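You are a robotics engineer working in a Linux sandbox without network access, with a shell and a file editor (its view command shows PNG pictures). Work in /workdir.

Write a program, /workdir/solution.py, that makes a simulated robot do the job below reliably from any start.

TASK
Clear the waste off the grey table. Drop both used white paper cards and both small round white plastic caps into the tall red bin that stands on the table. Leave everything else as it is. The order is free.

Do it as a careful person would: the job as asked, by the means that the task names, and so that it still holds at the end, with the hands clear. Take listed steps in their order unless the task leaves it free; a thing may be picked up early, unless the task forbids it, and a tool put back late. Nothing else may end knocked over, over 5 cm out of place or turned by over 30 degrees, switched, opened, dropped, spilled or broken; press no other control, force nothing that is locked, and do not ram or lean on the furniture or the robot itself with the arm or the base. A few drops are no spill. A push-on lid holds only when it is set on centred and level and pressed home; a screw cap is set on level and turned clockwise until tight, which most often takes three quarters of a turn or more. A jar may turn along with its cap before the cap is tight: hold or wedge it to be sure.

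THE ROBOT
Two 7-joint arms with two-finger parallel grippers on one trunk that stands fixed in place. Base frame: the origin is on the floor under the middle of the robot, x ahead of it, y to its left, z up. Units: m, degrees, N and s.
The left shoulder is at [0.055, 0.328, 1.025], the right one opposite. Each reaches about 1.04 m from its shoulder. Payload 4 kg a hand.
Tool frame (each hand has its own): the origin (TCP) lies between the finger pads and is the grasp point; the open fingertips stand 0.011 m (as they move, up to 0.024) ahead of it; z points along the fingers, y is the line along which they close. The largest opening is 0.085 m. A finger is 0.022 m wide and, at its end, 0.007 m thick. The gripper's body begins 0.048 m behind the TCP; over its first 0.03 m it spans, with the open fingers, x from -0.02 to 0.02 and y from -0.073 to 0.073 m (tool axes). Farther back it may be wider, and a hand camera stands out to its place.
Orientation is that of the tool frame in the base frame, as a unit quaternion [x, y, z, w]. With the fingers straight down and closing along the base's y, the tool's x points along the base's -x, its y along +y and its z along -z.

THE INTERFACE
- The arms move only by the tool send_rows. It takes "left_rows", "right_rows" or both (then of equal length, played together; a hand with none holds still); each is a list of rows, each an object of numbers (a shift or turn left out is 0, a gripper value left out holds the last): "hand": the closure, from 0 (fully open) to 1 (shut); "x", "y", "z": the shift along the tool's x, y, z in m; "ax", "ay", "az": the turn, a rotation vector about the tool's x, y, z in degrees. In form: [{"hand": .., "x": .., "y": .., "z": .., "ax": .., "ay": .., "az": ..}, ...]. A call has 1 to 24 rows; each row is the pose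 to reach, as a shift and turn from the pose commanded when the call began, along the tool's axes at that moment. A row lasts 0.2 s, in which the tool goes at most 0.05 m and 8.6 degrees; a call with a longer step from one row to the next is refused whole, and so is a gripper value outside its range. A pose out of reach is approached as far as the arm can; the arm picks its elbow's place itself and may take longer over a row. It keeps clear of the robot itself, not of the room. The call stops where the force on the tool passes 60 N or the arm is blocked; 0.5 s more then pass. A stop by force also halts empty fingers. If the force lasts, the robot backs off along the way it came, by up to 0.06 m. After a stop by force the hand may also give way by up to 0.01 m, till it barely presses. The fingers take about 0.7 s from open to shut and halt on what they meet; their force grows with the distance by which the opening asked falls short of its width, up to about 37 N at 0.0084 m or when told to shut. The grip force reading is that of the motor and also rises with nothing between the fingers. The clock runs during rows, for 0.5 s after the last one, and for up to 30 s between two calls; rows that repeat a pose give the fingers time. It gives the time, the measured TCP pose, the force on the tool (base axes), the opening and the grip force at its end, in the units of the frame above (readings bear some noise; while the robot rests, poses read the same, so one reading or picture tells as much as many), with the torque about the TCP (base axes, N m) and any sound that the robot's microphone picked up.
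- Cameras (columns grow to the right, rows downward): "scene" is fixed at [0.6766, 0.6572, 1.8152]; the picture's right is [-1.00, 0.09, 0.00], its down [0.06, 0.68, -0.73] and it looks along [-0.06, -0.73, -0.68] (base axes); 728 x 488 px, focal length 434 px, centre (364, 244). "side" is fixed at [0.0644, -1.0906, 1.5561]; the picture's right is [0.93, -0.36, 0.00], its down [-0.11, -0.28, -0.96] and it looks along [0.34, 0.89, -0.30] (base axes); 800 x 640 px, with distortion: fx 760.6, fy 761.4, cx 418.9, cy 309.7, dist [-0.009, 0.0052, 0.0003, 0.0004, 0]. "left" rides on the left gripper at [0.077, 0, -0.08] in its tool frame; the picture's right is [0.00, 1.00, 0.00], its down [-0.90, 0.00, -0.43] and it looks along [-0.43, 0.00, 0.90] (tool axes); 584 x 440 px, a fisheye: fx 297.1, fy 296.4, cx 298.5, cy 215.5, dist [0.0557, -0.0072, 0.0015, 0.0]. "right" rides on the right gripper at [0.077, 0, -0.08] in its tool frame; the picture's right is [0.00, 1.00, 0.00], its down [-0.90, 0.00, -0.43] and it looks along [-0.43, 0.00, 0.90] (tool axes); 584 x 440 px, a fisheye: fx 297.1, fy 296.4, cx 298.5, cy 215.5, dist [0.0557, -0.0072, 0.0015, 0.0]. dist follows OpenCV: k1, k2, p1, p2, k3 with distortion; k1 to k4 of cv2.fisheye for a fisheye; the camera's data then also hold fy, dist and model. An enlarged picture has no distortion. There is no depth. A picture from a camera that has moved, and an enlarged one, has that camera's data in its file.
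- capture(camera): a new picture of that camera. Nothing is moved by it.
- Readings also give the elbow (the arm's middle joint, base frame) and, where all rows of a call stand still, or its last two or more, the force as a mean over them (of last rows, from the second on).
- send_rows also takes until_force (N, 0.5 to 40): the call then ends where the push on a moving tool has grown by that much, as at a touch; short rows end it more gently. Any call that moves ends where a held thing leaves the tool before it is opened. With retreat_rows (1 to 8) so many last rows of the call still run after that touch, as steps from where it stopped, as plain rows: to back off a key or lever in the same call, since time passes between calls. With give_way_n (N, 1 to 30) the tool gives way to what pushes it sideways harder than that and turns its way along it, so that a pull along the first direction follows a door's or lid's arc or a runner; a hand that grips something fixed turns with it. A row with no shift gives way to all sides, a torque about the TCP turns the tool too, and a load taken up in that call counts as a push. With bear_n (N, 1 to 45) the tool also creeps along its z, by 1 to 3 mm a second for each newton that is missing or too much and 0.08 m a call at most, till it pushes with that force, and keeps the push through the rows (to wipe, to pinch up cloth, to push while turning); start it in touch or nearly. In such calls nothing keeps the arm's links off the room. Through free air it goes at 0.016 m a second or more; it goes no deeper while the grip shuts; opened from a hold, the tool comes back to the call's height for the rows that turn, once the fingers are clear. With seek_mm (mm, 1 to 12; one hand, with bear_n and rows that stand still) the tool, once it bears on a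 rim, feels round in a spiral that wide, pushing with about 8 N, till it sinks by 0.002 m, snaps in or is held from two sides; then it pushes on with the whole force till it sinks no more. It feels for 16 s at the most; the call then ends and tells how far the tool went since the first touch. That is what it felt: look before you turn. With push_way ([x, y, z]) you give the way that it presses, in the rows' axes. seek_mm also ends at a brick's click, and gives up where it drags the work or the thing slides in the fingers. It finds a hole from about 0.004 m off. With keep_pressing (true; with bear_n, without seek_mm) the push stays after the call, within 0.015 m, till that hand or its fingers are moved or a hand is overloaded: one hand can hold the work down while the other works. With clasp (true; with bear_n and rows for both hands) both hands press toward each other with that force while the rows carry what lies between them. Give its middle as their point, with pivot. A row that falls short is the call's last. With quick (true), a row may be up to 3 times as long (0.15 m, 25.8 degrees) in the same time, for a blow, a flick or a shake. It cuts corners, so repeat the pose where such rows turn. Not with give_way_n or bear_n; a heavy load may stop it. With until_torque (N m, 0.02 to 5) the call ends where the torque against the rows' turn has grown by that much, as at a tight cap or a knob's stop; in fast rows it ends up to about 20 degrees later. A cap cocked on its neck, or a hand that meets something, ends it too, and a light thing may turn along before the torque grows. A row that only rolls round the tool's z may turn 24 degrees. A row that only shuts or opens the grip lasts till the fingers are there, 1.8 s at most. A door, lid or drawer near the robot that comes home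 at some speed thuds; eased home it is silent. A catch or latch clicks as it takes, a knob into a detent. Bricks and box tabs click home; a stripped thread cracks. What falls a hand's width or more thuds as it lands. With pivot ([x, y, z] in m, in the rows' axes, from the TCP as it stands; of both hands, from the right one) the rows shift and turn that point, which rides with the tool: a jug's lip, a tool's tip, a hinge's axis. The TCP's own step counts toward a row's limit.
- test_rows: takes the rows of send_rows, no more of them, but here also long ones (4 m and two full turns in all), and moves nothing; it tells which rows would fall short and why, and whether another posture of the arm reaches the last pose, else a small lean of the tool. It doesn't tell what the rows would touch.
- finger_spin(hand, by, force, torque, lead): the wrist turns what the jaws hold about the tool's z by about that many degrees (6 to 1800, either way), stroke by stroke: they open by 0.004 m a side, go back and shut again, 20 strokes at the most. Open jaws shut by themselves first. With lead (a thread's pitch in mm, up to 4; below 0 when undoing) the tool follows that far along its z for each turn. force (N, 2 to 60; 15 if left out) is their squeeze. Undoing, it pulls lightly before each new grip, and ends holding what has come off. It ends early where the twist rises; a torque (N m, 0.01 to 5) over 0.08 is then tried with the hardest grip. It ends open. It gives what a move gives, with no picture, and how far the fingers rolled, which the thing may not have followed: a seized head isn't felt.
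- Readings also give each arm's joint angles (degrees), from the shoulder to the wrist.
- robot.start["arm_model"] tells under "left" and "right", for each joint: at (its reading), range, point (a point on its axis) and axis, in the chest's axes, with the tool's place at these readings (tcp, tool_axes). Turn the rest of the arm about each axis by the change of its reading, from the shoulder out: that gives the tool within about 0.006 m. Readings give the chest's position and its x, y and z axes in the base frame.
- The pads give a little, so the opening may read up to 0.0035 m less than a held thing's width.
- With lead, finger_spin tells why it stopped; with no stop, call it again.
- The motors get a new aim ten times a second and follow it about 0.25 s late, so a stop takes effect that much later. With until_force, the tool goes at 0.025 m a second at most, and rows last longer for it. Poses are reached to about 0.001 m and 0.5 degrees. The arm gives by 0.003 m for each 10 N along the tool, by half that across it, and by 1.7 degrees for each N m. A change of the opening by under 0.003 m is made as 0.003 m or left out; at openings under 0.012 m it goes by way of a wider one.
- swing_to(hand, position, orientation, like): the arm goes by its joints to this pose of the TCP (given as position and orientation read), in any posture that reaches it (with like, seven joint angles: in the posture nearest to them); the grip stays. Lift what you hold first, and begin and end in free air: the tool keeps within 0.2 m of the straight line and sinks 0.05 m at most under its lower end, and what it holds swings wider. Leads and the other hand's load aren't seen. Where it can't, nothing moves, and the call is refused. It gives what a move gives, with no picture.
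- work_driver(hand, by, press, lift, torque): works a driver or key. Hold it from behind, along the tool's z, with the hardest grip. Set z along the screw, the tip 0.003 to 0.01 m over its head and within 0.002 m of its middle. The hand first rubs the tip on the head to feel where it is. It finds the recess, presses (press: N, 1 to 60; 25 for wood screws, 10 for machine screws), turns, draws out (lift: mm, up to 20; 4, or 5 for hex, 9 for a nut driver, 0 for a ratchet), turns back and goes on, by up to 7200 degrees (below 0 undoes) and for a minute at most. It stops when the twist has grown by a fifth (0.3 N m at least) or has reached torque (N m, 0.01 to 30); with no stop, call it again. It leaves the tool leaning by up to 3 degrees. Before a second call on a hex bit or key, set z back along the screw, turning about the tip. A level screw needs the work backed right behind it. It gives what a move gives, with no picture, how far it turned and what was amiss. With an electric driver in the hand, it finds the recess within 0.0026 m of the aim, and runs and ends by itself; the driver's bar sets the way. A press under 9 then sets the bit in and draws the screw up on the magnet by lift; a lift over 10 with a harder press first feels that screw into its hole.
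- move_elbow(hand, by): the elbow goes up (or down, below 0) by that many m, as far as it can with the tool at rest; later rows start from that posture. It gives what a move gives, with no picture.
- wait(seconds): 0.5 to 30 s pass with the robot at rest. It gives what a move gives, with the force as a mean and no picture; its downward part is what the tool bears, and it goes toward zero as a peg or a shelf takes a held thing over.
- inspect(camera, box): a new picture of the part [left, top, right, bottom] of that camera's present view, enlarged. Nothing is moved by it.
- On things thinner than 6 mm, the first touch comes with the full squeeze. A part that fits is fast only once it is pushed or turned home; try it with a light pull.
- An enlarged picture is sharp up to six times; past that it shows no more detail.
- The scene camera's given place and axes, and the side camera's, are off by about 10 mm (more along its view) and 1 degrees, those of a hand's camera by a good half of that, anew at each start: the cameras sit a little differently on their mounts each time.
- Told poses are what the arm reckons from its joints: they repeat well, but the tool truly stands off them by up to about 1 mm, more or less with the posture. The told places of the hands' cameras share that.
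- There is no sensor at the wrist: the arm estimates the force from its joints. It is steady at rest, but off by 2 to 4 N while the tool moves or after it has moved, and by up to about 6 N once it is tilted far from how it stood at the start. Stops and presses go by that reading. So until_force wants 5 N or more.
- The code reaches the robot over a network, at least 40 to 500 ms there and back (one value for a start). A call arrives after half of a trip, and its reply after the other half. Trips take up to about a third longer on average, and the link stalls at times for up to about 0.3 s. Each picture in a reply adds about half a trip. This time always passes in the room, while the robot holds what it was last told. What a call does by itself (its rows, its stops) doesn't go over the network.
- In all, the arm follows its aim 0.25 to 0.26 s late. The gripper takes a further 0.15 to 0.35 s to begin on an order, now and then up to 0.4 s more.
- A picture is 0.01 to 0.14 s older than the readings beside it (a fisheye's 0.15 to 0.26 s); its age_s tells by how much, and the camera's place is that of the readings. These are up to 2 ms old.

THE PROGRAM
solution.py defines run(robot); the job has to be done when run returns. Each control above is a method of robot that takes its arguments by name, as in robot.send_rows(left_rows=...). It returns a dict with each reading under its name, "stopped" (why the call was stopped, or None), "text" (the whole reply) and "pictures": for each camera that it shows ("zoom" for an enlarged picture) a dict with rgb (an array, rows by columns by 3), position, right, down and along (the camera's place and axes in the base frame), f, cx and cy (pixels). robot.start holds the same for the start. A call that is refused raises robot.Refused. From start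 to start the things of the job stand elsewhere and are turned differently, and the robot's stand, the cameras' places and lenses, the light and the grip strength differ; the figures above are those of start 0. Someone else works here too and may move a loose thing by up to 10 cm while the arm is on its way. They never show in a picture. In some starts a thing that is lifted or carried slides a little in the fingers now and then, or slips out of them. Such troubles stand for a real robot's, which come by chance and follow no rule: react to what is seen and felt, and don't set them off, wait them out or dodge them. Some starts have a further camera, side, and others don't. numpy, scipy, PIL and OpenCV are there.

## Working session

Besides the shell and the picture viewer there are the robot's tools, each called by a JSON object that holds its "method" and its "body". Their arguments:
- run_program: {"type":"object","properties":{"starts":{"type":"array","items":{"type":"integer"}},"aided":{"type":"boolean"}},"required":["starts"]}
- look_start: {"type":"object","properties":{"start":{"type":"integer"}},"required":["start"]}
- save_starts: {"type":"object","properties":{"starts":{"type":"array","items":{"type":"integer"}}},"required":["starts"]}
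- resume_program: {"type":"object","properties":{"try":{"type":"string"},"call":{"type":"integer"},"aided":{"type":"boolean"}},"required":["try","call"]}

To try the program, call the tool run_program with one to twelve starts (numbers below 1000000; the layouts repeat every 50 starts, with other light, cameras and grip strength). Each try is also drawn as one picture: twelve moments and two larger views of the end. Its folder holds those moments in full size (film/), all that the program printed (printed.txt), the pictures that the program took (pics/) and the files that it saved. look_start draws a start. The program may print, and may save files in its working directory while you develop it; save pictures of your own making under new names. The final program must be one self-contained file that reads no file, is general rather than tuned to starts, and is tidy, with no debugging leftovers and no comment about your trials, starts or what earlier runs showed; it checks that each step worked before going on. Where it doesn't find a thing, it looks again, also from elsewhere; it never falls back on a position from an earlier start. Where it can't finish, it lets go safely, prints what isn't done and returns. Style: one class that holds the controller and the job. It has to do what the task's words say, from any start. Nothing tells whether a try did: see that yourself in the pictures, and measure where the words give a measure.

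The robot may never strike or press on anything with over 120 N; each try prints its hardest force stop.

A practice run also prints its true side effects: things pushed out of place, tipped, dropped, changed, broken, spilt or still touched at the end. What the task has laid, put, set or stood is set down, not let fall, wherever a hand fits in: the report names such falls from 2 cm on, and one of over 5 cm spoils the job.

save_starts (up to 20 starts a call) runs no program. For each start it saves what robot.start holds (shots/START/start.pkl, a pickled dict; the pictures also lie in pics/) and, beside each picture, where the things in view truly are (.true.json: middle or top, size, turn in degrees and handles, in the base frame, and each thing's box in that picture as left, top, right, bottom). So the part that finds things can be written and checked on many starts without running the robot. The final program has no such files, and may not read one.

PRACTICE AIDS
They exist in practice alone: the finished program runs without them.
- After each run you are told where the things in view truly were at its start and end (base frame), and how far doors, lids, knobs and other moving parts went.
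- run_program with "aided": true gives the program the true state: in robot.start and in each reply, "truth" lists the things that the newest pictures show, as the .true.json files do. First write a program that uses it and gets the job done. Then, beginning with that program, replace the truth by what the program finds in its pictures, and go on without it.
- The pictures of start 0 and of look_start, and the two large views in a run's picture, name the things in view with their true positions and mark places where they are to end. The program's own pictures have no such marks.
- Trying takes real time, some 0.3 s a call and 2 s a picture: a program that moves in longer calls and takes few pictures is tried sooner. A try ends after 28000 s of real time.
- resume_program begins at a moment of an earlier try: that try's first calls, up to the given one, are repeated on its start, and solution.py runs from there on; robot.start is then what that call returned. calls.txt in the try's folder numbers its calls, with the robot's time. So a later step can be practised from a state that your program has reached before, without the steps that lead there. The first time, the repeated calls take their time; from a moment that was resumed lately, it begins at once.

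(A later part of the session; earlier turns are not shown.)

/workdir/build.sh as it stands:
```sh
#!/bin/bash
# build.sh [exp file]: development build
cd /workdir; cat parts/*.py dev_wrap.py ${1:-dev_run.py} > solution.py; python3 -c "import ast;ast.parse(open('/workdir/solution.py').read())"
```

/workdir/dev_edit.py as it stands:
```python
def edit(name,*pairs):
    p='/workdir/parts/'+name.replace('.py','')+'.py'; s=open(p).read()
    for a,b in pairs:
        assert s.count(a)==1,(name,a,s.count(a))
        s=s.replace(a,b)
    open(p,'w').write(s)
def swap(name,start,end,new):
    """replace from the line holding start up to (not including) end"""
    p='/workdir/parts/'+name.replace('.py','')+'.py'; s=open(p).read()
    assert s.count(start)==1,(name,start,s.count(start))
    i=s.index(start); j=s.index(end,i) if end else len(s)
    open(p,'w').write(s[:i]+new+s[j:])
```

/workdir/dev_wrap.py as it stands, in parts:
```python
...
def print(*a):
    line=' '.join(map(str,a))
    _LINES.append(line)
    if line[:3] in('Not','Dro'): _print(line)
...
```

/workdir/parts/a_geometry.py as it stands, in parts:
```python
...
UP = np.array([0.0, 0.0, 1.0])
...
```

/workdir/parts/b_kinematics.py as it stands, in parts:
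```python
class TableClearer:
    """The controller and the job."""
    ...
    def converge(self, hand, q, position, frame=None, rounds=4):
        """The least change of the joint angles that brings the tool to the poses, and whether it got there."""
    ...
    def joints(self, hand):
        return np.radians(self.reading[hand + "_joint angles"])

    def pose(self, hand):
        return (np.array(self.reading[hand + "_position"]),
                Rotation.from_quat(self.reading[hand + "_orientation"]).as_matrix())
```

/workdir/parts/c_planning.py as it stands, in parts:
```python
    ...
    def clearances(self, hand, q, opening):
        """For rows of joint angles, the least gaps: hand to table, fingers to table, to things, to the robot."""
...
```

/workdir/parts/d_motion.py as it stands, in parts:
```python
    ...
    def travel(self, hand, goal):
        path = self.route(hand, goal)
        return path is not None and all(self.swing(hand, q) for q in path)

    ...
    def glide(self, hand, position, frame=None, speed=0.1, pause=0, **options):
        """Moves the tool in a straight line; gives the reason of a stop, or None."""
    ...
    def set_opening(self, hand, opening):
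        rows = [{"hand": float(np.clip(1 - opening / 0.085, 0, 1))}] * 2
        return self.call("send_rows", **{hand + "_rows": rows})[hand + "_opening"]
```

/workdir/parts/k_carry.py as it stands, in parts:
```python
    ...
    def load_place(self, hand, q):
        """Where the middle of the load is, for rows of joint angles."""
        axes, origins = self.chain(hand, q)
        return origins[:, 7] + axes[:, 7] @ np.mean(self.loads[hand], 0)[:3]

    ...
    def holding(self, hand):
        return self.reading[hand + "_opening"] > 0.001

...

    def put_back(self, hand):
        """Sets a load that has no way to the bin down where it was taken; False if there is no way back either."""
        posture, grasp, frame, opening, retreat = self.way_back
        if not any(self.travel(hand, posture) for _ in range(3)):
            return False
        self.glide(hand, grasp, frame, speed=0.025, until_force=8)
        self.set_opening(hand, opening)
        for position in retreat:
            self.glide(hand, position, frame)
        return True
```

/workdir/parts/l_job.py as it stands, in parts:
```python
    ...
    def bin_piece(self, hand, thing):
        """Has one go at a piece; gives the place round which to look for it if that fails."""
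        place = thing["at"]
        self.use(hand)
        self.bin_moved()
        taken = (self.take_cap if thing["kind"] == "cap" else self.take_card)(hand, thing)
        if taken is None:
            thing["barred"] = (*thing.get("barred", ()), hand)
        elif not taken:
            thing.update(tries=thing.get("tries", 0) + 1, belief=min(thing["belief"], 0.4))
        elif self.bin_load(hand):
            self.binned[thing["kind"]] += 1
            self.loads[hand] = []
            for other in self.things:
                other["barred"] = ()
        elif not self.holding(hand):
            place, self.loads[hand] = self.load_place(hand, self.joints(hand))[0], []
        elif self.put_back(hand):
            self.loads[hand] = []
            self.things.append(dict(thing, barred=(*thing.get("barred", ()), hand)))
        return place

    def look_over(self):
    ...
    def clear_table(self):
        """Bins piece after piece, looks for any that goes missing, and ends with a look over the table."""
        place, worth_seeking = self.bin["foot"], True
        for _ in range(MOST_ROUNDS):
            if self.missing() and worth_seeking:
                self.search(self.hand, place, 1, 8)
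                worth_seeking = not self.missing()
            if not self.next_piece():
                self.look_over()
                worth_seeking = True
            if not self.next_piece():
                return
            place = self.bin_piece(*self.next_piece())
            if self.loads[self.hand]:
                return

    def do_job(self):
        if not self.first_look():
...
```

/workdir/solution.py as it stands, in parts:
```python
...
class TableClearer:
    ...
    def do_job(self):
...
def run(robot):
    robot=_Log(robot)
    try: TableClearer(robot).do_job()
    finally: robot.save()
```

```bash
cd /workdir && cat parts/f_cards.py parts/g_things.py
```

```text
    # ------------------------------------------------------------------ finding the cards

    def past_bin(self, eyes, points):
        """Which sight lines from the eyes to the points pass the bin by."""
        turn = turn_about(2, self.bin["yaw"])
        a, b = (eyes - self.bin["foot"]) @ turn, (points - self.bin["foot"]) @ turn
        slope = (BIN_HALF_TOP - BIN_HALF_FOOT) / BIN_HEIGHT
        faces = np.array([(1, 0, -slope), (-1, 0, -slope), (0, 1, -slope), (0, -1, -slope), (0, 0, 1)]).T
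        limits = [BIN_HALF_FOOT + 0.003] * 4 + [BIN_HEIGHT + 0.003]
        a, b = a @ faces - limits, b @ faces - limits
        crossing = a / np.where(np.abs(a - b) < 1e-9, 1e-9, a - b)
        enter, leave = np.where(a > 0, crossing, 0).max(-1), np.where(b > 0, crossing, 1).min(-1)
        return ((a > 0) & (b > 0)).any(-1) | (enter > leave)

    def look_at(self, view, layer, points):
        """A layer of the view at base-frame points, and whether the robot and the bin leave them in sight."""
        pixels, inside = project(view, points)
        clear = inside & (sample(view["free"], pixels) > 0) & self.past_bin(view["position"], points)
        return sample(view[layer], pixels), clear

    def table_grid(self, step, height=0.0, rim=0.0):
        right, left = self.table["ends"]
        u, v = np.arange(-rim, TABLE_DEPTH + rim, step), np.arange(right - rim, left + rim, step)
        return self.from_table(np.stack(np.broadcast_arrays(u[:, None], v, height), -1))

    def level_map(self, view, layer, step, height, rim):
        """A layer of the view laid out over the table at that height, blank where hidden, with its grid."""
        def laid_out(grid):
            values, clear = self.look_at(view, layer, grid)
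            return np.where(clear & (unit(grid - view["position"])[..., 2] < -0.25), values, np.nan), grid

        coarse, grid = laid_out(self.table_grid(8 * step, height, rim))
        rows, columns = (8 * np.flatnonzero(ndimage.binary_dilation(np.isfinite(coarse).any(axis))) for axis in (1, 0))
        if not len(rows):
            return coarse, grid
        return laid_out(self.table_grid(step, height, rim)[rows[0]:rows[-1] + 8, columns[0]:columns[-1] + 8])

    def find_cards(self, view, height=0.0):
        """The cards in a view: bright rectangles of a card's size on the table's level."""
        step, pad = 0.003, 28
        white, grid = self.level_map(view, "white", step, height + CARD_THICKNESS, 0.1)
        closed = cv2.morphologyEx(np.nan_to_num(white), cv2.MORPH_CLOSE, np.ones((4, 4), np.uint8))
        rows, columns = white.shape
        white = np.pad(cv2.blur(closed, (2, 2)) + 0 * white, pad, constant_values=np.nan)
        border, normals = card_border(4, 2)
        yaws = np.radians(np.arange(0, 180, 6))
        scores = np.zeros((len(yaws), rows, columns), np.float32)
        for score, yaw in zip(scores, yaws):
            inner, outer = (np.round((border + s * normals) @ turn_about(2, yaw).T / step).astype(int) + pad
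                            for s in (-0.008, 0.008))
            for (i, j, _), (k, m, _) in zip(inner, outer):
                contrast = white[i:i + rows, j:j + columns] - white[k:k + rows, m:m + columns]
                score += np.nan_to_num(np.clip(contrast / 0.12 - 1, -1, 1), copy=False)
        best, cards = cv2.blur(scores.max(0), (3, 3)), []
        for _ in range(5):
            i, j = np.unravel_index(best.argmax(), best.shape)
            if best[i, j] < 4:
                break
            cv2.circle(best, (int(j), int(i)), 10, 0, -1)
            around = scores[:, max(i - 1, 0):i + 2, max(j - 1, 0):j + 2].mean((1, 2))
            yaw = yaws[ndimage.uniform_filter1d(around, 3, mode="wrap").argmax()] + self.table_yaw()
            card = self.fit_card(view, grid[i, j], yaw)
            if card and all(np.linalg.norm(card["at"] - other["at"]) > 0.015 for other in cards):
                cards.append(card)
        return cards

    def fit_card(self, view, centre, yaw):
        """Fits a card's outline to the edges near a guess; None unless they bear it out."""
        border, normals = card_border(14, 8)
        half = (border * normals).sum(1)
        scale, height = 1.0, centre[2]
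        for reach in (0.012, 0.007, 0.005):
            turn = turn_about(2, yaw)
            places, outward = centre + scale * border @ turn.T, normals @ turn.T
            pixel = np.linalg.norm(on_level(view, project(view, places)[0] + 0.5, height) - places, axis=1).mean() * 1.4
            steps = np.linspace(1, -1, 49) * max(reach, 3.5 * pixel)
            white, clear = self.look_at(view, "white", places[:, None] + steps[:, None] * outward[:, None])
            rising = np.maximum.accumulate(np.exp(white), axis=1)
            ground, paper = rising[:, 4], rising[:, -1]
            good = clear.all(1) & (paper > 1.12 * ground)
            if good.sum() < 16:
                return None
            level = np.clip((rising - ground[:, None]) / np.maximum(paper - ground, 1)[:, None], 0, 1)
            offset = steps[-1] + np.clip((level - 0.5) * 4 + 0.5, 0, 1)[:, 1:].sum(1) * (steps[0] - steps[1])
            edge = places + offset[:, None] * outward
            system = np.column_stack([outward[:, :2], np.cross(places - centre, outward)[:, 2], half])
            prior = np.diag([0.01, 0.01, 0.002, 0.02 if self.height_doubt > 0.004 else 0.2])
            weight = good.astype(float)
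            for _ in range(5):
                change = np.linalg.lstsq(np.vstack([system * weight[:, None], prior]),
                                         np.append(offset * weight, [0, 0, 0, (1 - scale) * prior[3, 3]]), rcond=None)[0]
                miss = offset - system @ change
                weight = good / np.sqrt(1 + (miss / (0.0005 + 0.4 * pixel)) ** 2)
            centre, yaw, scale = centre + [*change[:2], 0], yaw + change[2], scale + change[3]
        fits = good & (np.abs(miss) < 0.0008 + 0.6 * pixel)
        x, y = product(np.linspace(-0.85, 0.85, 12) * CARD_HALF[0], np.linspace(-0.85, 0.85, 8) * CARD_HALF[1])
        spots = centre + np.column_stack([x, y, 0 * x]) @ turn_about(2, yaw).T
        face, seen = self.look_at(view, "white", spots)
        halfway = np.log((paper + ground)[good] / 2)
        nearby = np.median(halfway[cKDTree(places[good]).query(spots, 5)[1]], 1)
        blank = (face > np.minimum(nearby, np.median(halfway)))[seen]
        inner, outer = (self.look_at(view, "log", (edge + s * outward)[good])[0] for s in (-0.006, 0.006))
        bluish = np.median((inner - outer) @ [-1, 0, 1]) > 0.1
        sides = [fits[normals @ n > 0.5].sum() for n in ((1, 0, 0), (-1, 0, 0), (0, 1, 0), (0, -1, 0))]
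        fitting = fits.sum() / max(clear.all(1).sum(), 1)
        if (fits.sum() < 18 or fitting < 0.62 or abs(scale - 1) > 0.03 + 4 * self.height_doubt or bluish
                or max(sides[:2]) < 4 or max(sides[2:]) < 5 or seen.sum() < 20 or blank.mean() < 0.7):
            return None
        merit = np.interp(fits.mean(), (0.45, 0.6, 1), (0.2, 0.6, 1))
        merit *= np.interp([fitting, blank.mean()], (0.7, 0.9), (0.1, 1)).prod()
        return {"kind": "card", "at": centre, "yaw": yaw, "view": view, "pixels": project(view, edge[fits])[0],
                "normals": normals[fits], "pixel": pixel, "merit": merit}

    def calibrate(self, sightings):
        """Fits the hand cameras' mounts and the table's height to the card edges seen from several places."""
        for tolerance in (0.03, 0.004):
            cards, owner = [], []
            for seen in sightings:
                same = [i for i, c in enumerate(cards) if np.linalg.norm(c[:2] - seen["at"][:2]) < tolerance
                        and abs(wrap(c[2] - seen["yaw"], np.pi)) < 0.02 + 4 * tolerance]
                if not same:
                    cards.append(np.array([*seen["at"][:2], seen["yaw"]]))
                owner.append(same[0] if same else len(cards) - 1)
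            index = np.concatenate([np.full(len(s["pixels"]), i) for i, s in enumerate(sightings)])
            told = [dict(s["view"], **s["view"]["told"]) for s in sightings]
            directions = np.vstack([rays(view, s["pixels"]) for view, s in zip(told, sightings)])
            normals = np.vstack([s["normals"] * np.sign(np.cos(s["yaw"] - cards[i][2])) for s, i in zip(sightings, owner)])
            eyes, tools, left, pixel, owner = (np.array(values)[index] for values in (
                [v["position"] for v in told], [v["tool"][1] for v in told], [v["camera"] == "left" for v in told],
                [s["pixel"] for s in sightings], owner))
            spread = np.array(2 * (3 * [0.005] + 3 * [0.009]) + [0.0005 if self.felt else 0.05, 0.5])
            anchor = np.append(np.zeros(12), [self.table["origin"][2], 0])

            def misfit(x):
                mount = np.einsum("nij,nkj->nki", tools, np.where(left[:, None], x[:6], x[6:12]).reshape(-1, 2, 3))
                eye, d = eyes + mount[:, 0], directions + np.cross(mount[:, 1], directions)
                card = x[14:].reshape(-1, 3)[owner]
                offset = (eye + d * ((x[12] + CARD_THICKNESS - eye[:, 2]) / d[:, 2])[:, None])[:, :2] - card[:, :2]
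                outward = np.einsum("nij,nj->ni", turn_about(2, card[:, 2]), normals)[:, :2]
                miss = (offset * outward).sum(1) - np.abs(normals[:, :2]) @ CARD_HALF - x[13] * pixel
                miss /= 0.0006 + 0.3 * pixel
                return np.append(0.35 * np.sign(miss) * np.sqrt(np.log1p(miss ** 2 / 4) * 4), (x[:14] - anchor) / spread)

            start = np.concatenate([self.mounts["left"], self.mounts["right"], anchor[12:], np.ravel(cards)])
            fit = optimize.least_squares(misfit, start, x_scale="jac", max_nfev=40)
            doubt = np.sqrt(np.diag(np.linalg.inv(fit.jac.T @ fit.jac + np.eye(len(start)))))
            self.mounts = {"left": fit.x[:6], "right": fit.x[6:12]}
            self.aim_doubt = {hand: 0.003 + 2 * doubt[i:i + 2].max() for hand, i in (("left", 0), ("right", 6))}
            if not self.felt:
                self.table["origin"][2], self.height_doubt = fit.x[12], doubt[12]
            for view in self.views:
                self.remount(view)
            for seen in sightings:
                self.place_card(seen)

    def place_card(self, seen):
        """Works a sighting's place out anew from its edge pixels."""
        edge = on_level(seen["view"], seen["pixels"], self.table["origin"][2] + CARD_THICKNESS)
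        seen["at"] = np.array([*seen["at"][:2], edge[0, 2]])
        for _ in range(2):
            outward = seen["normals"] @ turn_about(2, seen["yaw"]).T
            offset = ((edge - seen["at"]) * outward).sum(1) - np.abs(seen["normals"][:, :2]) @ CARD_HALF
            system = np.column_stack([outward[:, :2], np.cross(edge - seen["at"], outward)[:, 2]])
            change = np.linalg.lstsq(system, offset, rcond=None)[0]
            seen["at"], seen["yaw"] = seen["at"] + [*change[:2], 0], seen["yaw"] + change[2]

    def table_yaw(self):
        return np.arctan2(self.table["axes"][1, 0], self.table["axes"][0, 0])

    # ------------------------------------------------------------------ finding the caps

    def find_caps(self, view):
        """The caps in a view: thin bright rings of the size of a cap's rim, at its height."""
        step, pad = 0.0015, 18
        white, grid = self.level_map(view, "white", step, CAP_HEIGHT, 0.02)
        rows, columns = white.shape
        white = np.pad(white, pad, constant_values=np.nan)
        crest = cv2.dilate(white, cv2.getStructuringElement(cv2.MORPH_CROSS, (3, 3)))
        score = np.zeros((rows, columns), np.float32)
        for way in heading(np.arange(20) * np.pi / 10):
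            rim, inner, outer = (layer[i:i + rows, j:j + columns] for layer, radius in
                                 ((crest, CAP_RIM), (white, CAP_RIM - 0.0045), (white, CAP_RIM + 0.006))
                                 for i, j, _ in [np.round(way * radius / step).astype(int) + pad])
            for weight, beside in ((0.65, inner), (0.35, outer)):
                score += weight / 20 * np.nan_to_num(np.clip((rim - beside) / 0.06 - 1, -1, 1))
        caps = []
        for _ in range(6):
            i, j = np.unravel_index(score.argmax(), score.shape)
            if score[i, j] < 0.2:
                break
            cv2.circle(score, (int(j), int(i)), 16, 0, -1)
            caps.append(self.fit_cap(view, grid[i, j]))
        return [cap for cap in caps if cap]

    def fit_cap(self, view, centre):
        """Fits a cap's rim to the bright crest near a guess; None unless the picture bears it out."""
        ways = heading(np.arange(36) * np.pi / 18)
        pixel = 1.4 * np.linalg.norm(on_level(view, project(view, centre)[0] + 0.5, centre[2]) - centre)
        steps, radius = np.linspace(-0.005, 0.005, 41), CAP_RIM
        for reach in (0.003, 0.002):
            white, clear = self.look_at(view, "white", centre + (radius + steps)[:, None, None] * ways)
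            rise = white[8:-4] - 0.75 * white[:-12] - 0.25 * white[12:]
            rise[np.abs(steps[8:-4]) > reach] = -1
            top = rise.argmax(0) + 8
            contrast = white[top, np.arange(36)] - white[:8].min(0)
            good = clear.all(0) & (contrast > 0.06) & (np.abs(steps[top]) < reach - 1e-4)
            if good.sum() < 14:
                return None
            system, weight = np.column_stack([ways[:, :2], np.ones(36)]), good.astype(float)
            for _ in range(5):
                change = np.linalg.lstsq(system * weight[:, None], steps[top] * weight, rcond=None)[0]
                miss = steps[top] - system @ change
                weight = good / np.sqrt(1 + (miss / (0.0002 + 0.25 * pixel)) ** 2)
            centre, radius = centre + [*change[:2], 0], radius + change[2]
        fits, visible = (good & (np.abs(miss) < 0.0004 + 0.3 * pixel)).sum(), clear.all(0).sum()
        inside, rim, around = (np.median(self.look_at(view, "log", centre + r * ways)[0], 0)
                               for r in (0.008, radius, 0.034))
        if (fits < max(18, 0.66 * visible) or abs(radius - CAP_RIM) > 0.001 + 0.9 * pixel or pixel > 0.003
                or (rim - around).mean() < -0.2 or (rim - inside).mean() < 0.04 or np.ptp(inside - around) > 0.18):
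            return None
        return {"kind": "cap", "at": centre - CAP_HEIGHT * UP, "axis": UP, "pixel": pixel,
                "middle": (project(view, centre)[0], CAP_HEIGHT), "merit": fits / 36}

    def find_toppled_caps(self, view):
        """The caps in a view that lie on their side or upside down: outlines are tried wherever edges crowd."""
        slope = np.hypot(*(cv2.Sobel(view["white"], cv2.CV_32F, 1 - d, d, scale=0.125) for d in (0, 1)))
        (u, v), along = view["edges"][0].astype(int).T, view["edges"][1]
        distances = []
        for way in heading(np.arange(12) * np.pi / 12)[:, :2]:
            blank, alike = np.ones(slope.shape, np.uint8), (np.abs(along @ way) > 0.94) & (slope[v, u] > 0.012)
            blank[v[alike], u[alike]] = 0
            distances.append(cv2.distanceTransform(blank, cv2.DIST_L2, 3))
        view = dict(view, steep=np.clip(slope / 0.025 - 1, 0, 1), distances=np.vstack(distances))
        steep, grid = self.level_map(view, "steep", 0.002, CAP_RADIUS, 0.0)
        crowd = cv2.GaussianBlur(np.nan_to_num(steep), (0, 0), 8)
        peaks = (crowd == ndimage.maximum_filter(crowd, 13)) & (crowd > 0.04) & np.isfinite(steep)
        places = grid[peaks][np.argsort(-crowd[peaks])]
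        places = places[self.past_tall_things(view["position"], places, -0.005)]
        places = places[cKDTree(np.vstack([self.fixed_points, -UP])).query(places)[0] > 0.01]
        return [cap for cap in (self.fit_toppled_cap(view, place) for place in places[:25]) if cap]

    def cap_match(self, view, middles, axes, slack):
        """How well each cap's visible border lies on edges that run its way, with none just outside it: up to 1."""
        toward = view["position"] - middles
        across = unit(np.cross(axes, toward))[:, None]
        angle = np.radians(np.append(np.arange(0, 360, 15), np.arange(-75, 76, 15)))[:, None]
        end = np.sign((toward * axes).sum(1))[:, None, None] * np.where(np.arange(len(angle)) < 24, 1, -1)[:, None]
        axes = axes[:, None]
        radial = np.cos(angle) * np.cross(across, axes) + np.sin(angle) * across
        points = middles[:, None] + end * axes * CAP_HEIGHT / 2 + np.where(end > 0, CAP_RIM, CAP_RADIUS) * radial
        pixels = project(view, points)[0]
        along = project(view, points + 1e-4 * np.cross(axes, radial))[0] - pixels
        layer = np.round(np.arctan2(along[..., 1], along[..., 0]) * 12 / np.pi)[..., None] % 12 * [0, len(view["free"])]
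        reach = 1.0 + slack * view["f"] / np.linalg.norm(toward[0])
        on, outside = (np.clip(2 - 1.4 * sample(view["distances"], p + layer) / reach, 0, 1)
                       for p in (pixels, project(view, points + 0.009 * radial)[0]))
        clear = sample(view["free"], pixels) > 0
        return (clear * (on - 0.8 * outside)).sum(1) / np.maximum(clear.sum(1), 28)

    def fit_toppled_cap(self, view, place):
        """The cap near a place, however it lies, or None unless the picture bears one out."""
        x, y, yaw = product(*[np.linspace(-0.012, 0.012, 7)] * 2, np.radians(np.arange(-40, 360, 20)))
        tried = np.column_stack([x, y, yaw, (yaw < 0) * np.sign(yaw + 0.5)])
        for slack in (0.002, 0.001, 0.0005):
            upright = tried[:, 3:]
            heights = np.where(upright, CAP_HEIGHT / 2, CAP_RADIUS - 0.002)
            lines = place + tried[:, :3] * [1, 1, 0] - view["position"]
            middles = view["position"] + lines * (self.table["origin"][2] + heights - view["position"][2]) / lines[:, 2:]
            axes = np.where(upright, upright * UP, unit(heading(tried[:, 2]) - 0.16 * UP))
            match = self.cap_match(view, middles, axes, slack)
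            if match.max() < 0.3:
                return None
            best = np.argsort(-match)[:6]
            tried = np.repeat(tried[best], 50, 0) + self.random.normal(size=(300, 4)) * slack * [0.8, 0.8, 60, 0]
        middle, axis, height, match = middles[best[0]], axes[best[0]], heights[best[0], 0], match[best[0]]
        if match < 0.63:
            return None
        return {"kind": "cap", "at": middle - height * UP, "axis": axis,
                "pixel": np.linalg.norm(middle - view["position"]) / view["f"],
                "middle": (project(view, middle)[0], height), "merit": np.interp(match, (0.63, 0.85), (0.25, 0.6))}

    # ------------------------------------------------------------------ finding what else stands on the table

    def circle_votes(self, views, grid, radius, height):
        """For each place of the grid, how much edge the views show on a level circle above it."""
        corner, step = self.on_table(grid[0, 0]), np.linalg.norm(grid[1, 0] - grid[0, 0])
        sectors = np.zeros((12,) + grid.shape[:2], np.float32)
        for view in views:
            places, along, lengths = self.edges_on_level(view, self.table["origin"][2] + height)
            votes = np.zeros_like(sectors)
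            for inward in (np.cross(UP, along), np.cross(along, UP)):
                i, j = np.round((self.on_table(places + radius * inward) - corner)[:, :2].T / step).astype(int)
                k = np.floor(np.arctan2(inward[:, 1], inward[:, 0]) * 6 / np.pi).astype(int) % 12
                inside = (i >= 0) & (i < grid.shape[0]) & (j >= 0) & (j < grid.shape[1])
                np.add.at(votes, (k[inside], i[inside], j[inside]), np.minimum(lengths[inside], 0.003))
            sectors += np.clip(9 * ndimage.uniform_filter(votes, (1, 3, 3)) / (0.25 * radius), 0, 1)
        return ndimage.gaussian_filter(np.sqrt(sectors).mean(0) ** 2, 1)

    def find_bottle(self, views):
        """The foot of the bottle, a round body under a red top, or None."""
        grid = self.table_grid(0.003)
        top, red_votes = grid + UP * (BOTTLE_HEIGHT - 0.006), np.zeros(grid.shape[:2])
        for view in views:
            red, clear = self.look_at(view, "red", top)
            disc, wide = (cv2.blur(red.astype(np.float32), (size, size)) for size in (9, 23))
            red_votes += clear * (1.3 * (disc - wide) - 0.5 * (1 - disc))
        body = sum(self.circle_votes(views, grid, BOTTLE_RADIUS, height) for height in (0.003, 0.125))
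        total = (red_votes + np.minimum(body, 3 * red_votes)) * (self.bin_distance(top) > 0.025)
        best = np.unravel_index(total.argmax(), total.shape)
        return grid[best] if total.max() > 1.5 else None

    def find_jug(self, views):
        """The foot of the clear jug, where the circles of its rim and its bottom gather most edge, or None."""
        grid = self.table_grid(0.003)
        total = self.circle_votes(views, grid, JUG_RADIUS, JUG_HEIGHT) + self.circle_votes(views, grid, JUG_FOOT, 0.002)
        total *= self.bin_distance(grid + 0.05 * UP) > JUG_FOOT
        best = np.unravel_index(total.argmax(), total.shape)
        return grid[best] if total.max() > 1.5 else None

    def find_handle(self, views, foot):
        """The directions in which the jug's handle may stand out."""
        ways = heading(np.arange(72) * np.pi / 36)
        bar = np.array([(0.075, 0.125), (0.088, 0.12)] + [(JUG_HANDLE, z) for z in (0.1, 0.08, 0.06, 0.045)])
        points = foot + bar[:, :1, None] * ways + bar[:, 1:, None] * UP
        hits, looks = np.zeros(points.shape[:2]), np.zeros(points.shape[:2])
        for view in views:
            near, clear = self.look_at(view, "off edge", points)
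            reach = 0.009 * view["f"] / np.linalg.norm(points - view["position"], axis=-1)
            for share in (0.0, 0.5, 1.0):
                passing = on_level(view, project(view, points)[0], foot[2] + share * JUG_HEIGHT)
                clear &= np.linalg.norm((passing - foot)[..., :2], axis=-1) > JUG_FOOT + 0.012 * share + 0.01
            hits, looks = hits + clear * (near < reach), looks + clear
        share = ndimage.uniform_filter1d((hits.sum(0) + 1.5) / (looks.sum(0) + 3), 3, mode="wrap")
        return ways[share > min(share.max() - 0.06, 0.8)]

    def find_clutter(self, views):
        """Points on the low things that stand on the table besides the waste, and above what is still unseen."""
        grid = np.stack([self.table_grid(0.005, height) for height in (0.008, 0.025, 0.042, 0.059, 0.076)])
        hits, looks = np.zeros(grid.shape[:-1]), np.zeros(grid.shape[:-1])
        other = self.bin_distance(grid[0]) > 0.025
        for centre, _, radii in self.tall_things:
            other &= np.linalg.norm((grid[0] - centre)[..., :2], axis=-1) > max(radii) + 0.018
        for view in views:
            white, clear = self.look_at(view, "white", grid)
            if clear[0].any():
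                pixels = project(view, grid)[0]
                steep, sunk = (sample(cv2.morphologyEx(view["white"], kind, np.ones((size, size), np.uint8)), pixels)
                               for kind, size in ((cv2.MORPH_GRADIENT, 5), (cv2.MORPH_BLACKHAT, 45)))
                dark = white < np.median(white[0][clear[0]]) - 0.25
                hits, looks = hits + clear * ((steep > 0.35) | dark & (sunk > 0.6)), looks + clear
            for seen in (seen for seen in view["seen"] if seen["merit"] > 0.35):
                other &= self.waste_distance(seen, grid[0]) > 0.012
        solid = (hits >= 2) & (hits > 0.78 * looks)
        solid[0] = ndimage.binary_opening(solid[0] & other & (self.on_table(grid[0])[..., 0] > 0.02), np.ones((2, 2)))
        for level in range(1, len(solid)):
            solid[level] &= ndimage.binary_dilation(solid[level - 1])
        unseen = ndimage.binary_opening(other & (looks[0] < 2), np.ones((7, 7)))
        return np.vstack([grid[solid], grid[2::2, ::3, ::3][:, unseen[::3, ::3]].reshape(-1, 3)])

    @staticmethod
    def cap_top(cap):
        """How high a cap stands, flat or on its side."""
        return CAP_HEIGHT if abs(cap["axis"][2]) > 0.5 else CAP_RADIUS + CAP_RIM + 0.002

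    @staticmethod
    def waste_distance(thing, points):
        """Level distance from points to a card or a cap."""
        if thing["kind"] == "cap":
            return np.linalg.norm((points - thing["at"])[..., :2], axis=-1) - CAP_RADIUS
        return box_distance(((points - thing["at"]) @ turn_about(2, thing["yaw"]))[..., :2], -CARD_HALF, CARD_HALF)

    def map_obstacles(self):
        """Works out from all the close views where the things stand that have to be left alone."""
        views = [v for v in self.views if v["tool"] is not None]
        bottle, jug = self.find_bottle(views), self.find_jug(views)
        self.tall_things = [(foot, *shape) for foot, shape in ((bottle, BOTTLE_SHAPE), (jug, JUG_SHAPE)) if foot is not None]
        points = []
        if jug is not None:
            ways = self.find_handle(views, jug)
            bars = [(JUG_HANDLE + 0.003, z) for z in np.arange(0.035, 0.13, 0.015)] + [(0.075, 0.127), (-0.07, 0.142)]
            points = [jug + out * ways + z * UP for out, z in bars]
        self.fixed_points = np.vstack(points + [self.find_clutter(views)])
        self.avoid()
        return bottle is not None and jug is not None

    def avoid(self, but=None):
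        """Makes the planner keep clear of the low things and of the waste, except for one piece."""
        points = [self.fixed_points]
        for thing in self.waste():
            if thing is not but and thing["kind"] == "cap":
                rim = CAP_RIM * heading(np.arange(12) * np.pi / 6)
                points.append(thing["at"] + rim + (self.cap_top(thing) - 0.005) * UP)
            elif thing is not but:
                points.append(thing["at"] + card_border(8, 5)[0] @ turn_about(2, thing["yaw"]).T - 0.012 * UP)
        points = np.vstack(points)
        self.low_things = cKDTree(points) if len(points) else None
```

```bash
cd /workdir && python - <<'E'
from dev_edit import *
swap('k_carry','    def put_back(self, hand):',None,'''    def lower(self, hand):
        """Lowers the hand straight down for as long as the arm keeps clear of everything."""
        for _ in range(20):
            position, frame = self.pose(hand)
            q, there = self.converge(hand, self.joints(hand), position - 0.02 * UP, frame)
            clear = there[0] and (self.clearances(hand, q, 0.06) > 0.005).all()
            if not clear or self.glide(hand, position - 0.02 * UP, until_force=8):
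                return

    def put_back(self, hand):
        """Sets a load that has no way to the bin down where it was taken, or else as low as the hand gets."""
        posture, grasp, frame, opening, retreat = self.way_back
        if any(self.travel(hand, posture) for _ in range(3)):
            self.glide(hand, grasp, frame, speed=0.025, until_force=8)
        else:
            *retreat, frame = self.pose(hand)
            self.lower(hand)
        self.set_opening(hand, opening)
        for position in retreat:
            self.glide(hand, position, frame)
''')
edit('l_job',('''            self.binned[thing["kind"]] += 1
            self.loads[hand] = []
''','''            self.binned[thing["kind"]] += 1
'''),('''        elif not self.holding(hand):
            place, self.loads[hand] = self.load_place(hand, self.joints(hand))[0], []
        elif self.put_back(hand):
            self.loads[hand] = []
            self.things.append(dict(thing, barred=(*thing.get("barred", ()), hand)))
        return place
''','''        elif self.holding(hand):
            self.put_back(hand)
            self.things.append(dict(thing, barred=(*thing.get("barred", ()), hand)))
        else:
            place = self.load_place(hand, self.joints(hand))[0]
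        self.loads[hand] = []
        return place
'''),('''            if self.loads[self.hand]:
                return
''',''),('''        if self.loads[self.hand]:
            print("Not done: a piece is still in the hand; no safe way was found to the bin or back to the table.")
            return
''',''))
E
cp dev_run.py dev_run_plain.py
cat > dev_run.py <<'E'
_c=TableClearer.carry; _n=[0]; _t=TableClearer.travel; _p=TableClearer.put_back
def _carry(self,hand):
    _n[0]+=1
    return False if _n[0] in (1,3,5) else _c(self,hand)
def _put(self,hand):
    if _n[0]==3: self.travel=lambda *a:False
    _p(self,hand); self.__dict__.pop('travel',None)
TableClearer.carry=_carry; TableClearer.put_back=_put
E
cat dev_run_plain.py >> dev_run.py; ./build.sh
```

```text
(no output)
```

{"method": "run_program", "body": {"starts": [125,120]}}

```text
start 125: the program ran to its end; ended at 459 s after 258 calls; force stops 0; side effects: none; picture: runs/032_start125/film.png
truly, at the start (base frame, m): blanking cap middle [0.48, -0.025, 0.85], turned 174.0 degrees; scrap bin middle [0.77, 0.056, 1.05], turned -180.0 degrees; blanking cap middle [0.853, -0.155, 0.85], turned -63.0 degrees; route card middle [0.514, 0.154, 0.841], turned 77.0 degrees; route card middle [0.557, -0.045, 0.841], turned 92.0 degrees; measuring jug middle [0.6, -0.43, 0.912], turned 20.0 degrees; rubber stamp middle [0.6, 0.326, 0.879], turned -90.0 degrees; bottle cap middle [0.77, -0.3, 1.023], turned -90.0 degrees
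truly, at the end (base frame, m): blanking cap middle [0.757, -0.034, 0.854], turned -33.0 degrees; scrap bin middle [0.77, 0.056, 1.05], turned -180.0 degrees; blanking cap middle [0.772, 0.055, 0.854], turned -42.0 degrees; route card middle [0.719, 0.058, 0.859], turned 38.0 degrees; route card middle [0.681, 0.007, 0.853], turned -90.0 degrees
bin_load call=50 t=108 cpu=0.0  -> False 
bin_load call=95 t=173 cpu=0.0  -> False 
bin_load call=155 t=282 cpu=0.0  -> False 
search call=256 t=452 cpu=6.9  -> None [('card', [0.768, 0.267], 0.1)]
Dropped into the bin: 2 cards and 2 caps.

start 120: the program ran to its end; ended at 554 s after 239 calls; force stops 0; side effects: none; picture: runs/032_start120/film.png
truly, at the start (base frame, m): blanking cap middle [0.447, -0.711, 0.85], turned 113.0 degrees; scrap bin middle [0.689, -0.631, 1.05], turned 135.0 degrees; blanking cap middle [0.322, -0.597, 0.85], turned 38.0 degrees; route card middle [0.567, -0.38, 0.841], turned -155.0 degrees; route card middle [0.436, -0.336, 0.841], turned -144.0 degrees; measuring jug middle [0.156, -0.764, 0.912], turned -25.0 degrees; bottle cap middle [0.368, -0.792, 1.023], turned -135.0 degrees; gear oil bottle middle [0.368, -0.792, 0.934], turned -135.0 degrees; rusty washer middle [0.005, -0.928, 0.845], turned 135.0 degrees; scrap tin middle [-0.014, -0.933, 0.865], turned 135.0 degrees; rusty washer middle [-0.028, -0.919, 0.845], turned 135.0 degrees
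truly, at the end (base frame, m): blanking cap middle [0.696, -0.752, 0.854], turned 48.0 degrees; scrap bin middle [0.689, -0.631, 1.05], turned 135.0 degrees; blanking cap middle [0.726, -0.682, 0.854], turned -135.0 degrees; route card middle [0.63, -0.618, 0.845], turned 175.0 degrees; route card middle [0.772, -0.619, 0.845], turned 157.0 degrees; measuring jug middle [0.156, -0.764, 0.912], turned -25.0 degrees; bottle cap middle [0.368, -0.792, 1.023], turned -135.0 degrees; gear oil bottle middle [0.368, -0.792, 0.934], turned -135.0 degrees; scrap tin middle [-0.014, -0.933, 0.865], turned 135.0 degrees
bin_load call=52 t=138 cpu=0.0  -> False 
bin_load call=99 t=241 cpu=0.0  -> False 
bin_load call=153 t=358 cpu=0.0  -> False 
search call=238 t=546 cpu=6.7  -> None []
Dropped into the bin: 2 cards and 2 caps.
```

```bash
cd /workdir && cp dev_run_plain.py dev_run.py; grep -A9 "bin_load.*False" runs/032_start125/trace.txt | cut -c1-130 | sed -n '1,33p'
```

```text
bin_load call=50 t=108 cpu=0.0  -> False 
  [51 swing_to] t=109 p=[0.479, -0.025, 0.951] F=[1.2, 1.4, -0.6] op=0.0376  
  [52 send_rows] t=113 p=[0.48, -0.024, 0.867] F=[2.4, 1.4, 1.6] op=0.0376  
  [53 send_rows] t=114 p=[0.48, -0.024, 0.867] F=[2.4, 1.4, 1.6] op=0.0669  
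  [54 send_rows] t=116 p=[0.479, -0.025, 0.952] F=[2.3, 1.8, -0.1] op=0.0669  
  [56 send_rows] t=118 p=[0.479, -0.025, 0.952] F=[2.2, 1.9, -0.1] op=0.0669  
  [57 swing_to] t=120 p=[0.429, -0.282, 1.009] F=[1.1, 1.9, 0.7] op=0.0669  
  [58 swing_to] t=123 p=[0.867, -0.203, 1.184] F=[-0.5, 0.2, 0.9] op=0.0669  
  [59 swing_to] t=124 p=[0.816, -0.171, 0.948] F=[2.1, 0.5, 1.2] op=0.0669  
  [60 wait] t=126 p=[0.817, -0.172, 0.948] F=[1.8, 0.8, 0.0] op=0.0669  
--
bin_load call=95 t=173 cpu=0.0  -> False 
  [96 send_rows] t=175 p=[0.47, -0.026, 0.933] F=[1.1, 1.2, 2.2] op=0.0376  
  [97 send_rows] t=177 p=[0.47, -0.025, 0.912] F=[-0.3, 0.9, 2.7] op=0.0376  
  [98 send_rows] t=178 p=[0.47, -0.026, 0.912] F=[-0.3, 0.8, 2.8] op=0.0663  
  [99 send_rows] t=179 p=[0.469, -0.025, 0.952] F=[0.6, 0.4, -0.3] op=0.0663  
  [101 send_rows] t=186 p=[0.469, -0.025, 0.952] F=[0.6, 0.4, -0.3] op=0.0000  
  [102 swing_to] t=190 p=[0.508, 0.076, 0.94] F=[0.1, 0.5, 1.2] op=0.0000  
  [103 swing_to] t=194 p=[0.513, 0.155, 0.916] F=[1.4, 0.9, 0.6] op=0.0000  
  [104 wait] t=195 p=[0.513, 0.155, 0.916] F=[1.5, 1.0, 0.6] op=0.0000  
seen_again call=105 t=195 cpu=0.3 [[0.515, 0.155]] -> True 
--
bin_load call=155 t=282 cpu=0.0  -> False 
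  [156 swing_to] t=283 p=[0.47, -0.027, 0.954] F=[2.0, 0.4, -0.4] op=0.0376  
  [157 send_rows] t=287 p=[0.472, -0.026, 0.868] F=[1.5, 0.5, 1.3] op=0.0376  
  [158 send_rows] t=288 p=[0.472, -0.026, 0.869] F=[1.5, 0.5, 1.3] op=0.0669  
  [159 send_rows] t=290 p=[0.47, -0.027, 0.954] F=[1.2, 0.3, -0.2] op=0.0669  
  [161 send_rows] t=294 p=[0.47, -0.027, 0.953] F=[1.1, 0.4, -0.2] op=0.0000  
  [162 swing_to] t=299 p=[0.516, -0.044, 0.929] F=[1.1, -0.1, 0.1] op=0.0000  
  [163 swing_to] t=304 p=[0.564, -0.044, 0.918] F=[2.1, 1.4, -0.7] op=0.0000  
  [164 wait] t=305 p=[0.564, -0.044, 0.918] F=[2.2, 1.5, -0.6] op=0.0000  
seen_again call=165 t=305 cpu=0.4 [[0.56, -0.043]] -> True 
```

```bash
cd /workdir && cat > final.sh <<'E'
#!/bin/sh
cd /workdir; cat parts/*.py > solution.py; printf '\n\ndef run(robot):\n    TableClearer(robot).do_job()\n' >> solution.py
E
chmod +x final.sh; ./final.sh; wc -l solution.py; awk 'length>120{print FILENAME": "FNR": "length}' parts/*.py; python -m pyflakes solution.py 2>&1 | head; python - <<'E'
import ast,re,collections
src=open('/workdir/solution.py').read(); tree=ast.parse(src)
words=collections.Counter(re.findall(r'[A-Za-z_]\w*',src))
for n in ast.walk(tree):
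    if isinstance(n,ast.FunctionDef):
        if words[n.name]<2: print('unused def',n.name)
        stores={x.id for x in ast.walk(n) if isinstance(x,ast.Name) and isinstance(x.ctx,ast.Store)}|{a.arg for a in n.args.args}
        loads={x.id for x in ast.walk(n) if isinstance(x,ast.Name) and isinstance(x.ctx,ast.Load)}
        if stores-loads-{'_'}: print('unused in',n.name,stores-loads-{'_'})
for n in tree.body:
    if isinstance(n,ast.Assign):
        for x in ast.walk(n.targets[0]):
            if isinstance(x,ast.Name) and words[x.id]<2: print('unused const',x.id)
attrs=collections.Counter((x.attr,type(x.ctx).__name__) for x in ast.walk(tree) if isinstance(x,ast.Attribute) and isinstance(x.value,ast.Name) and x.value.id=='self')
print([a for a,c in attrs if c=='Store' and (a,'Load') not in attrs])
print([n.name for n in ast.walk(tree) if isinstance(n,ast.FunctionDef) and not ast.get_docstring(n)])
E
grep -n "print(\|open(\|dbg\|start [0-9]" solution.py
```

```text
1911 solution.py
parts/c_planning.py: 39: 122
parts/f_cards.py: 92: 121
parts/f_cards.py: 128: 123
parts/f_cards.py: 143: 121
parts/g_things.py: 100: 121
parts/g_things.py: 208: 125
parts/h_survey.py: 43: 121
parts/h_survey.py: 61: 122
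parts/h_survey.py: 162: 121
parts/j_cards.py: 50: 122
parts/l_job.py: 15: 124
python3.13: No module named pyflakes
unused def __init__
unused in line_votes {'height'}
unused in bin_misses {'self'}
unused in find_cards {'score'}
unused in cap_match {'self'}
unused in drag_goals {'u'}
[]
['unit', 'wrap', 'joint_distance', 'finger_balls', 'box_distance', 'segment_distance', 'run', '__init__', 'limit_room', 'joints', 'pose', 'from_table', 'table_distance', 'call', 'travel', 'set_opening', 'free_mask', 'red_mask', 'table_grid', 'table_yaw', 'look', 'forget', 'holding', 'do_job', 'three_angles', 'pairs', 'outside', 'misses', 'misfit', 'laid_out', 'match', 'misfit']
1894:            print("Not done: the red bin was not found, so nothing was touched.")
1904:                print(f"Not done: {left} {kind}(s) still on the table could not be taken.")
1906:                print(f"Not done: {PIECES - count - left} {kind}(s) could not be found on the table.")
1907:        print(f"Dropped into the bin: {self.binned['card']} cards and {self.binned['cap']} caps.")
```

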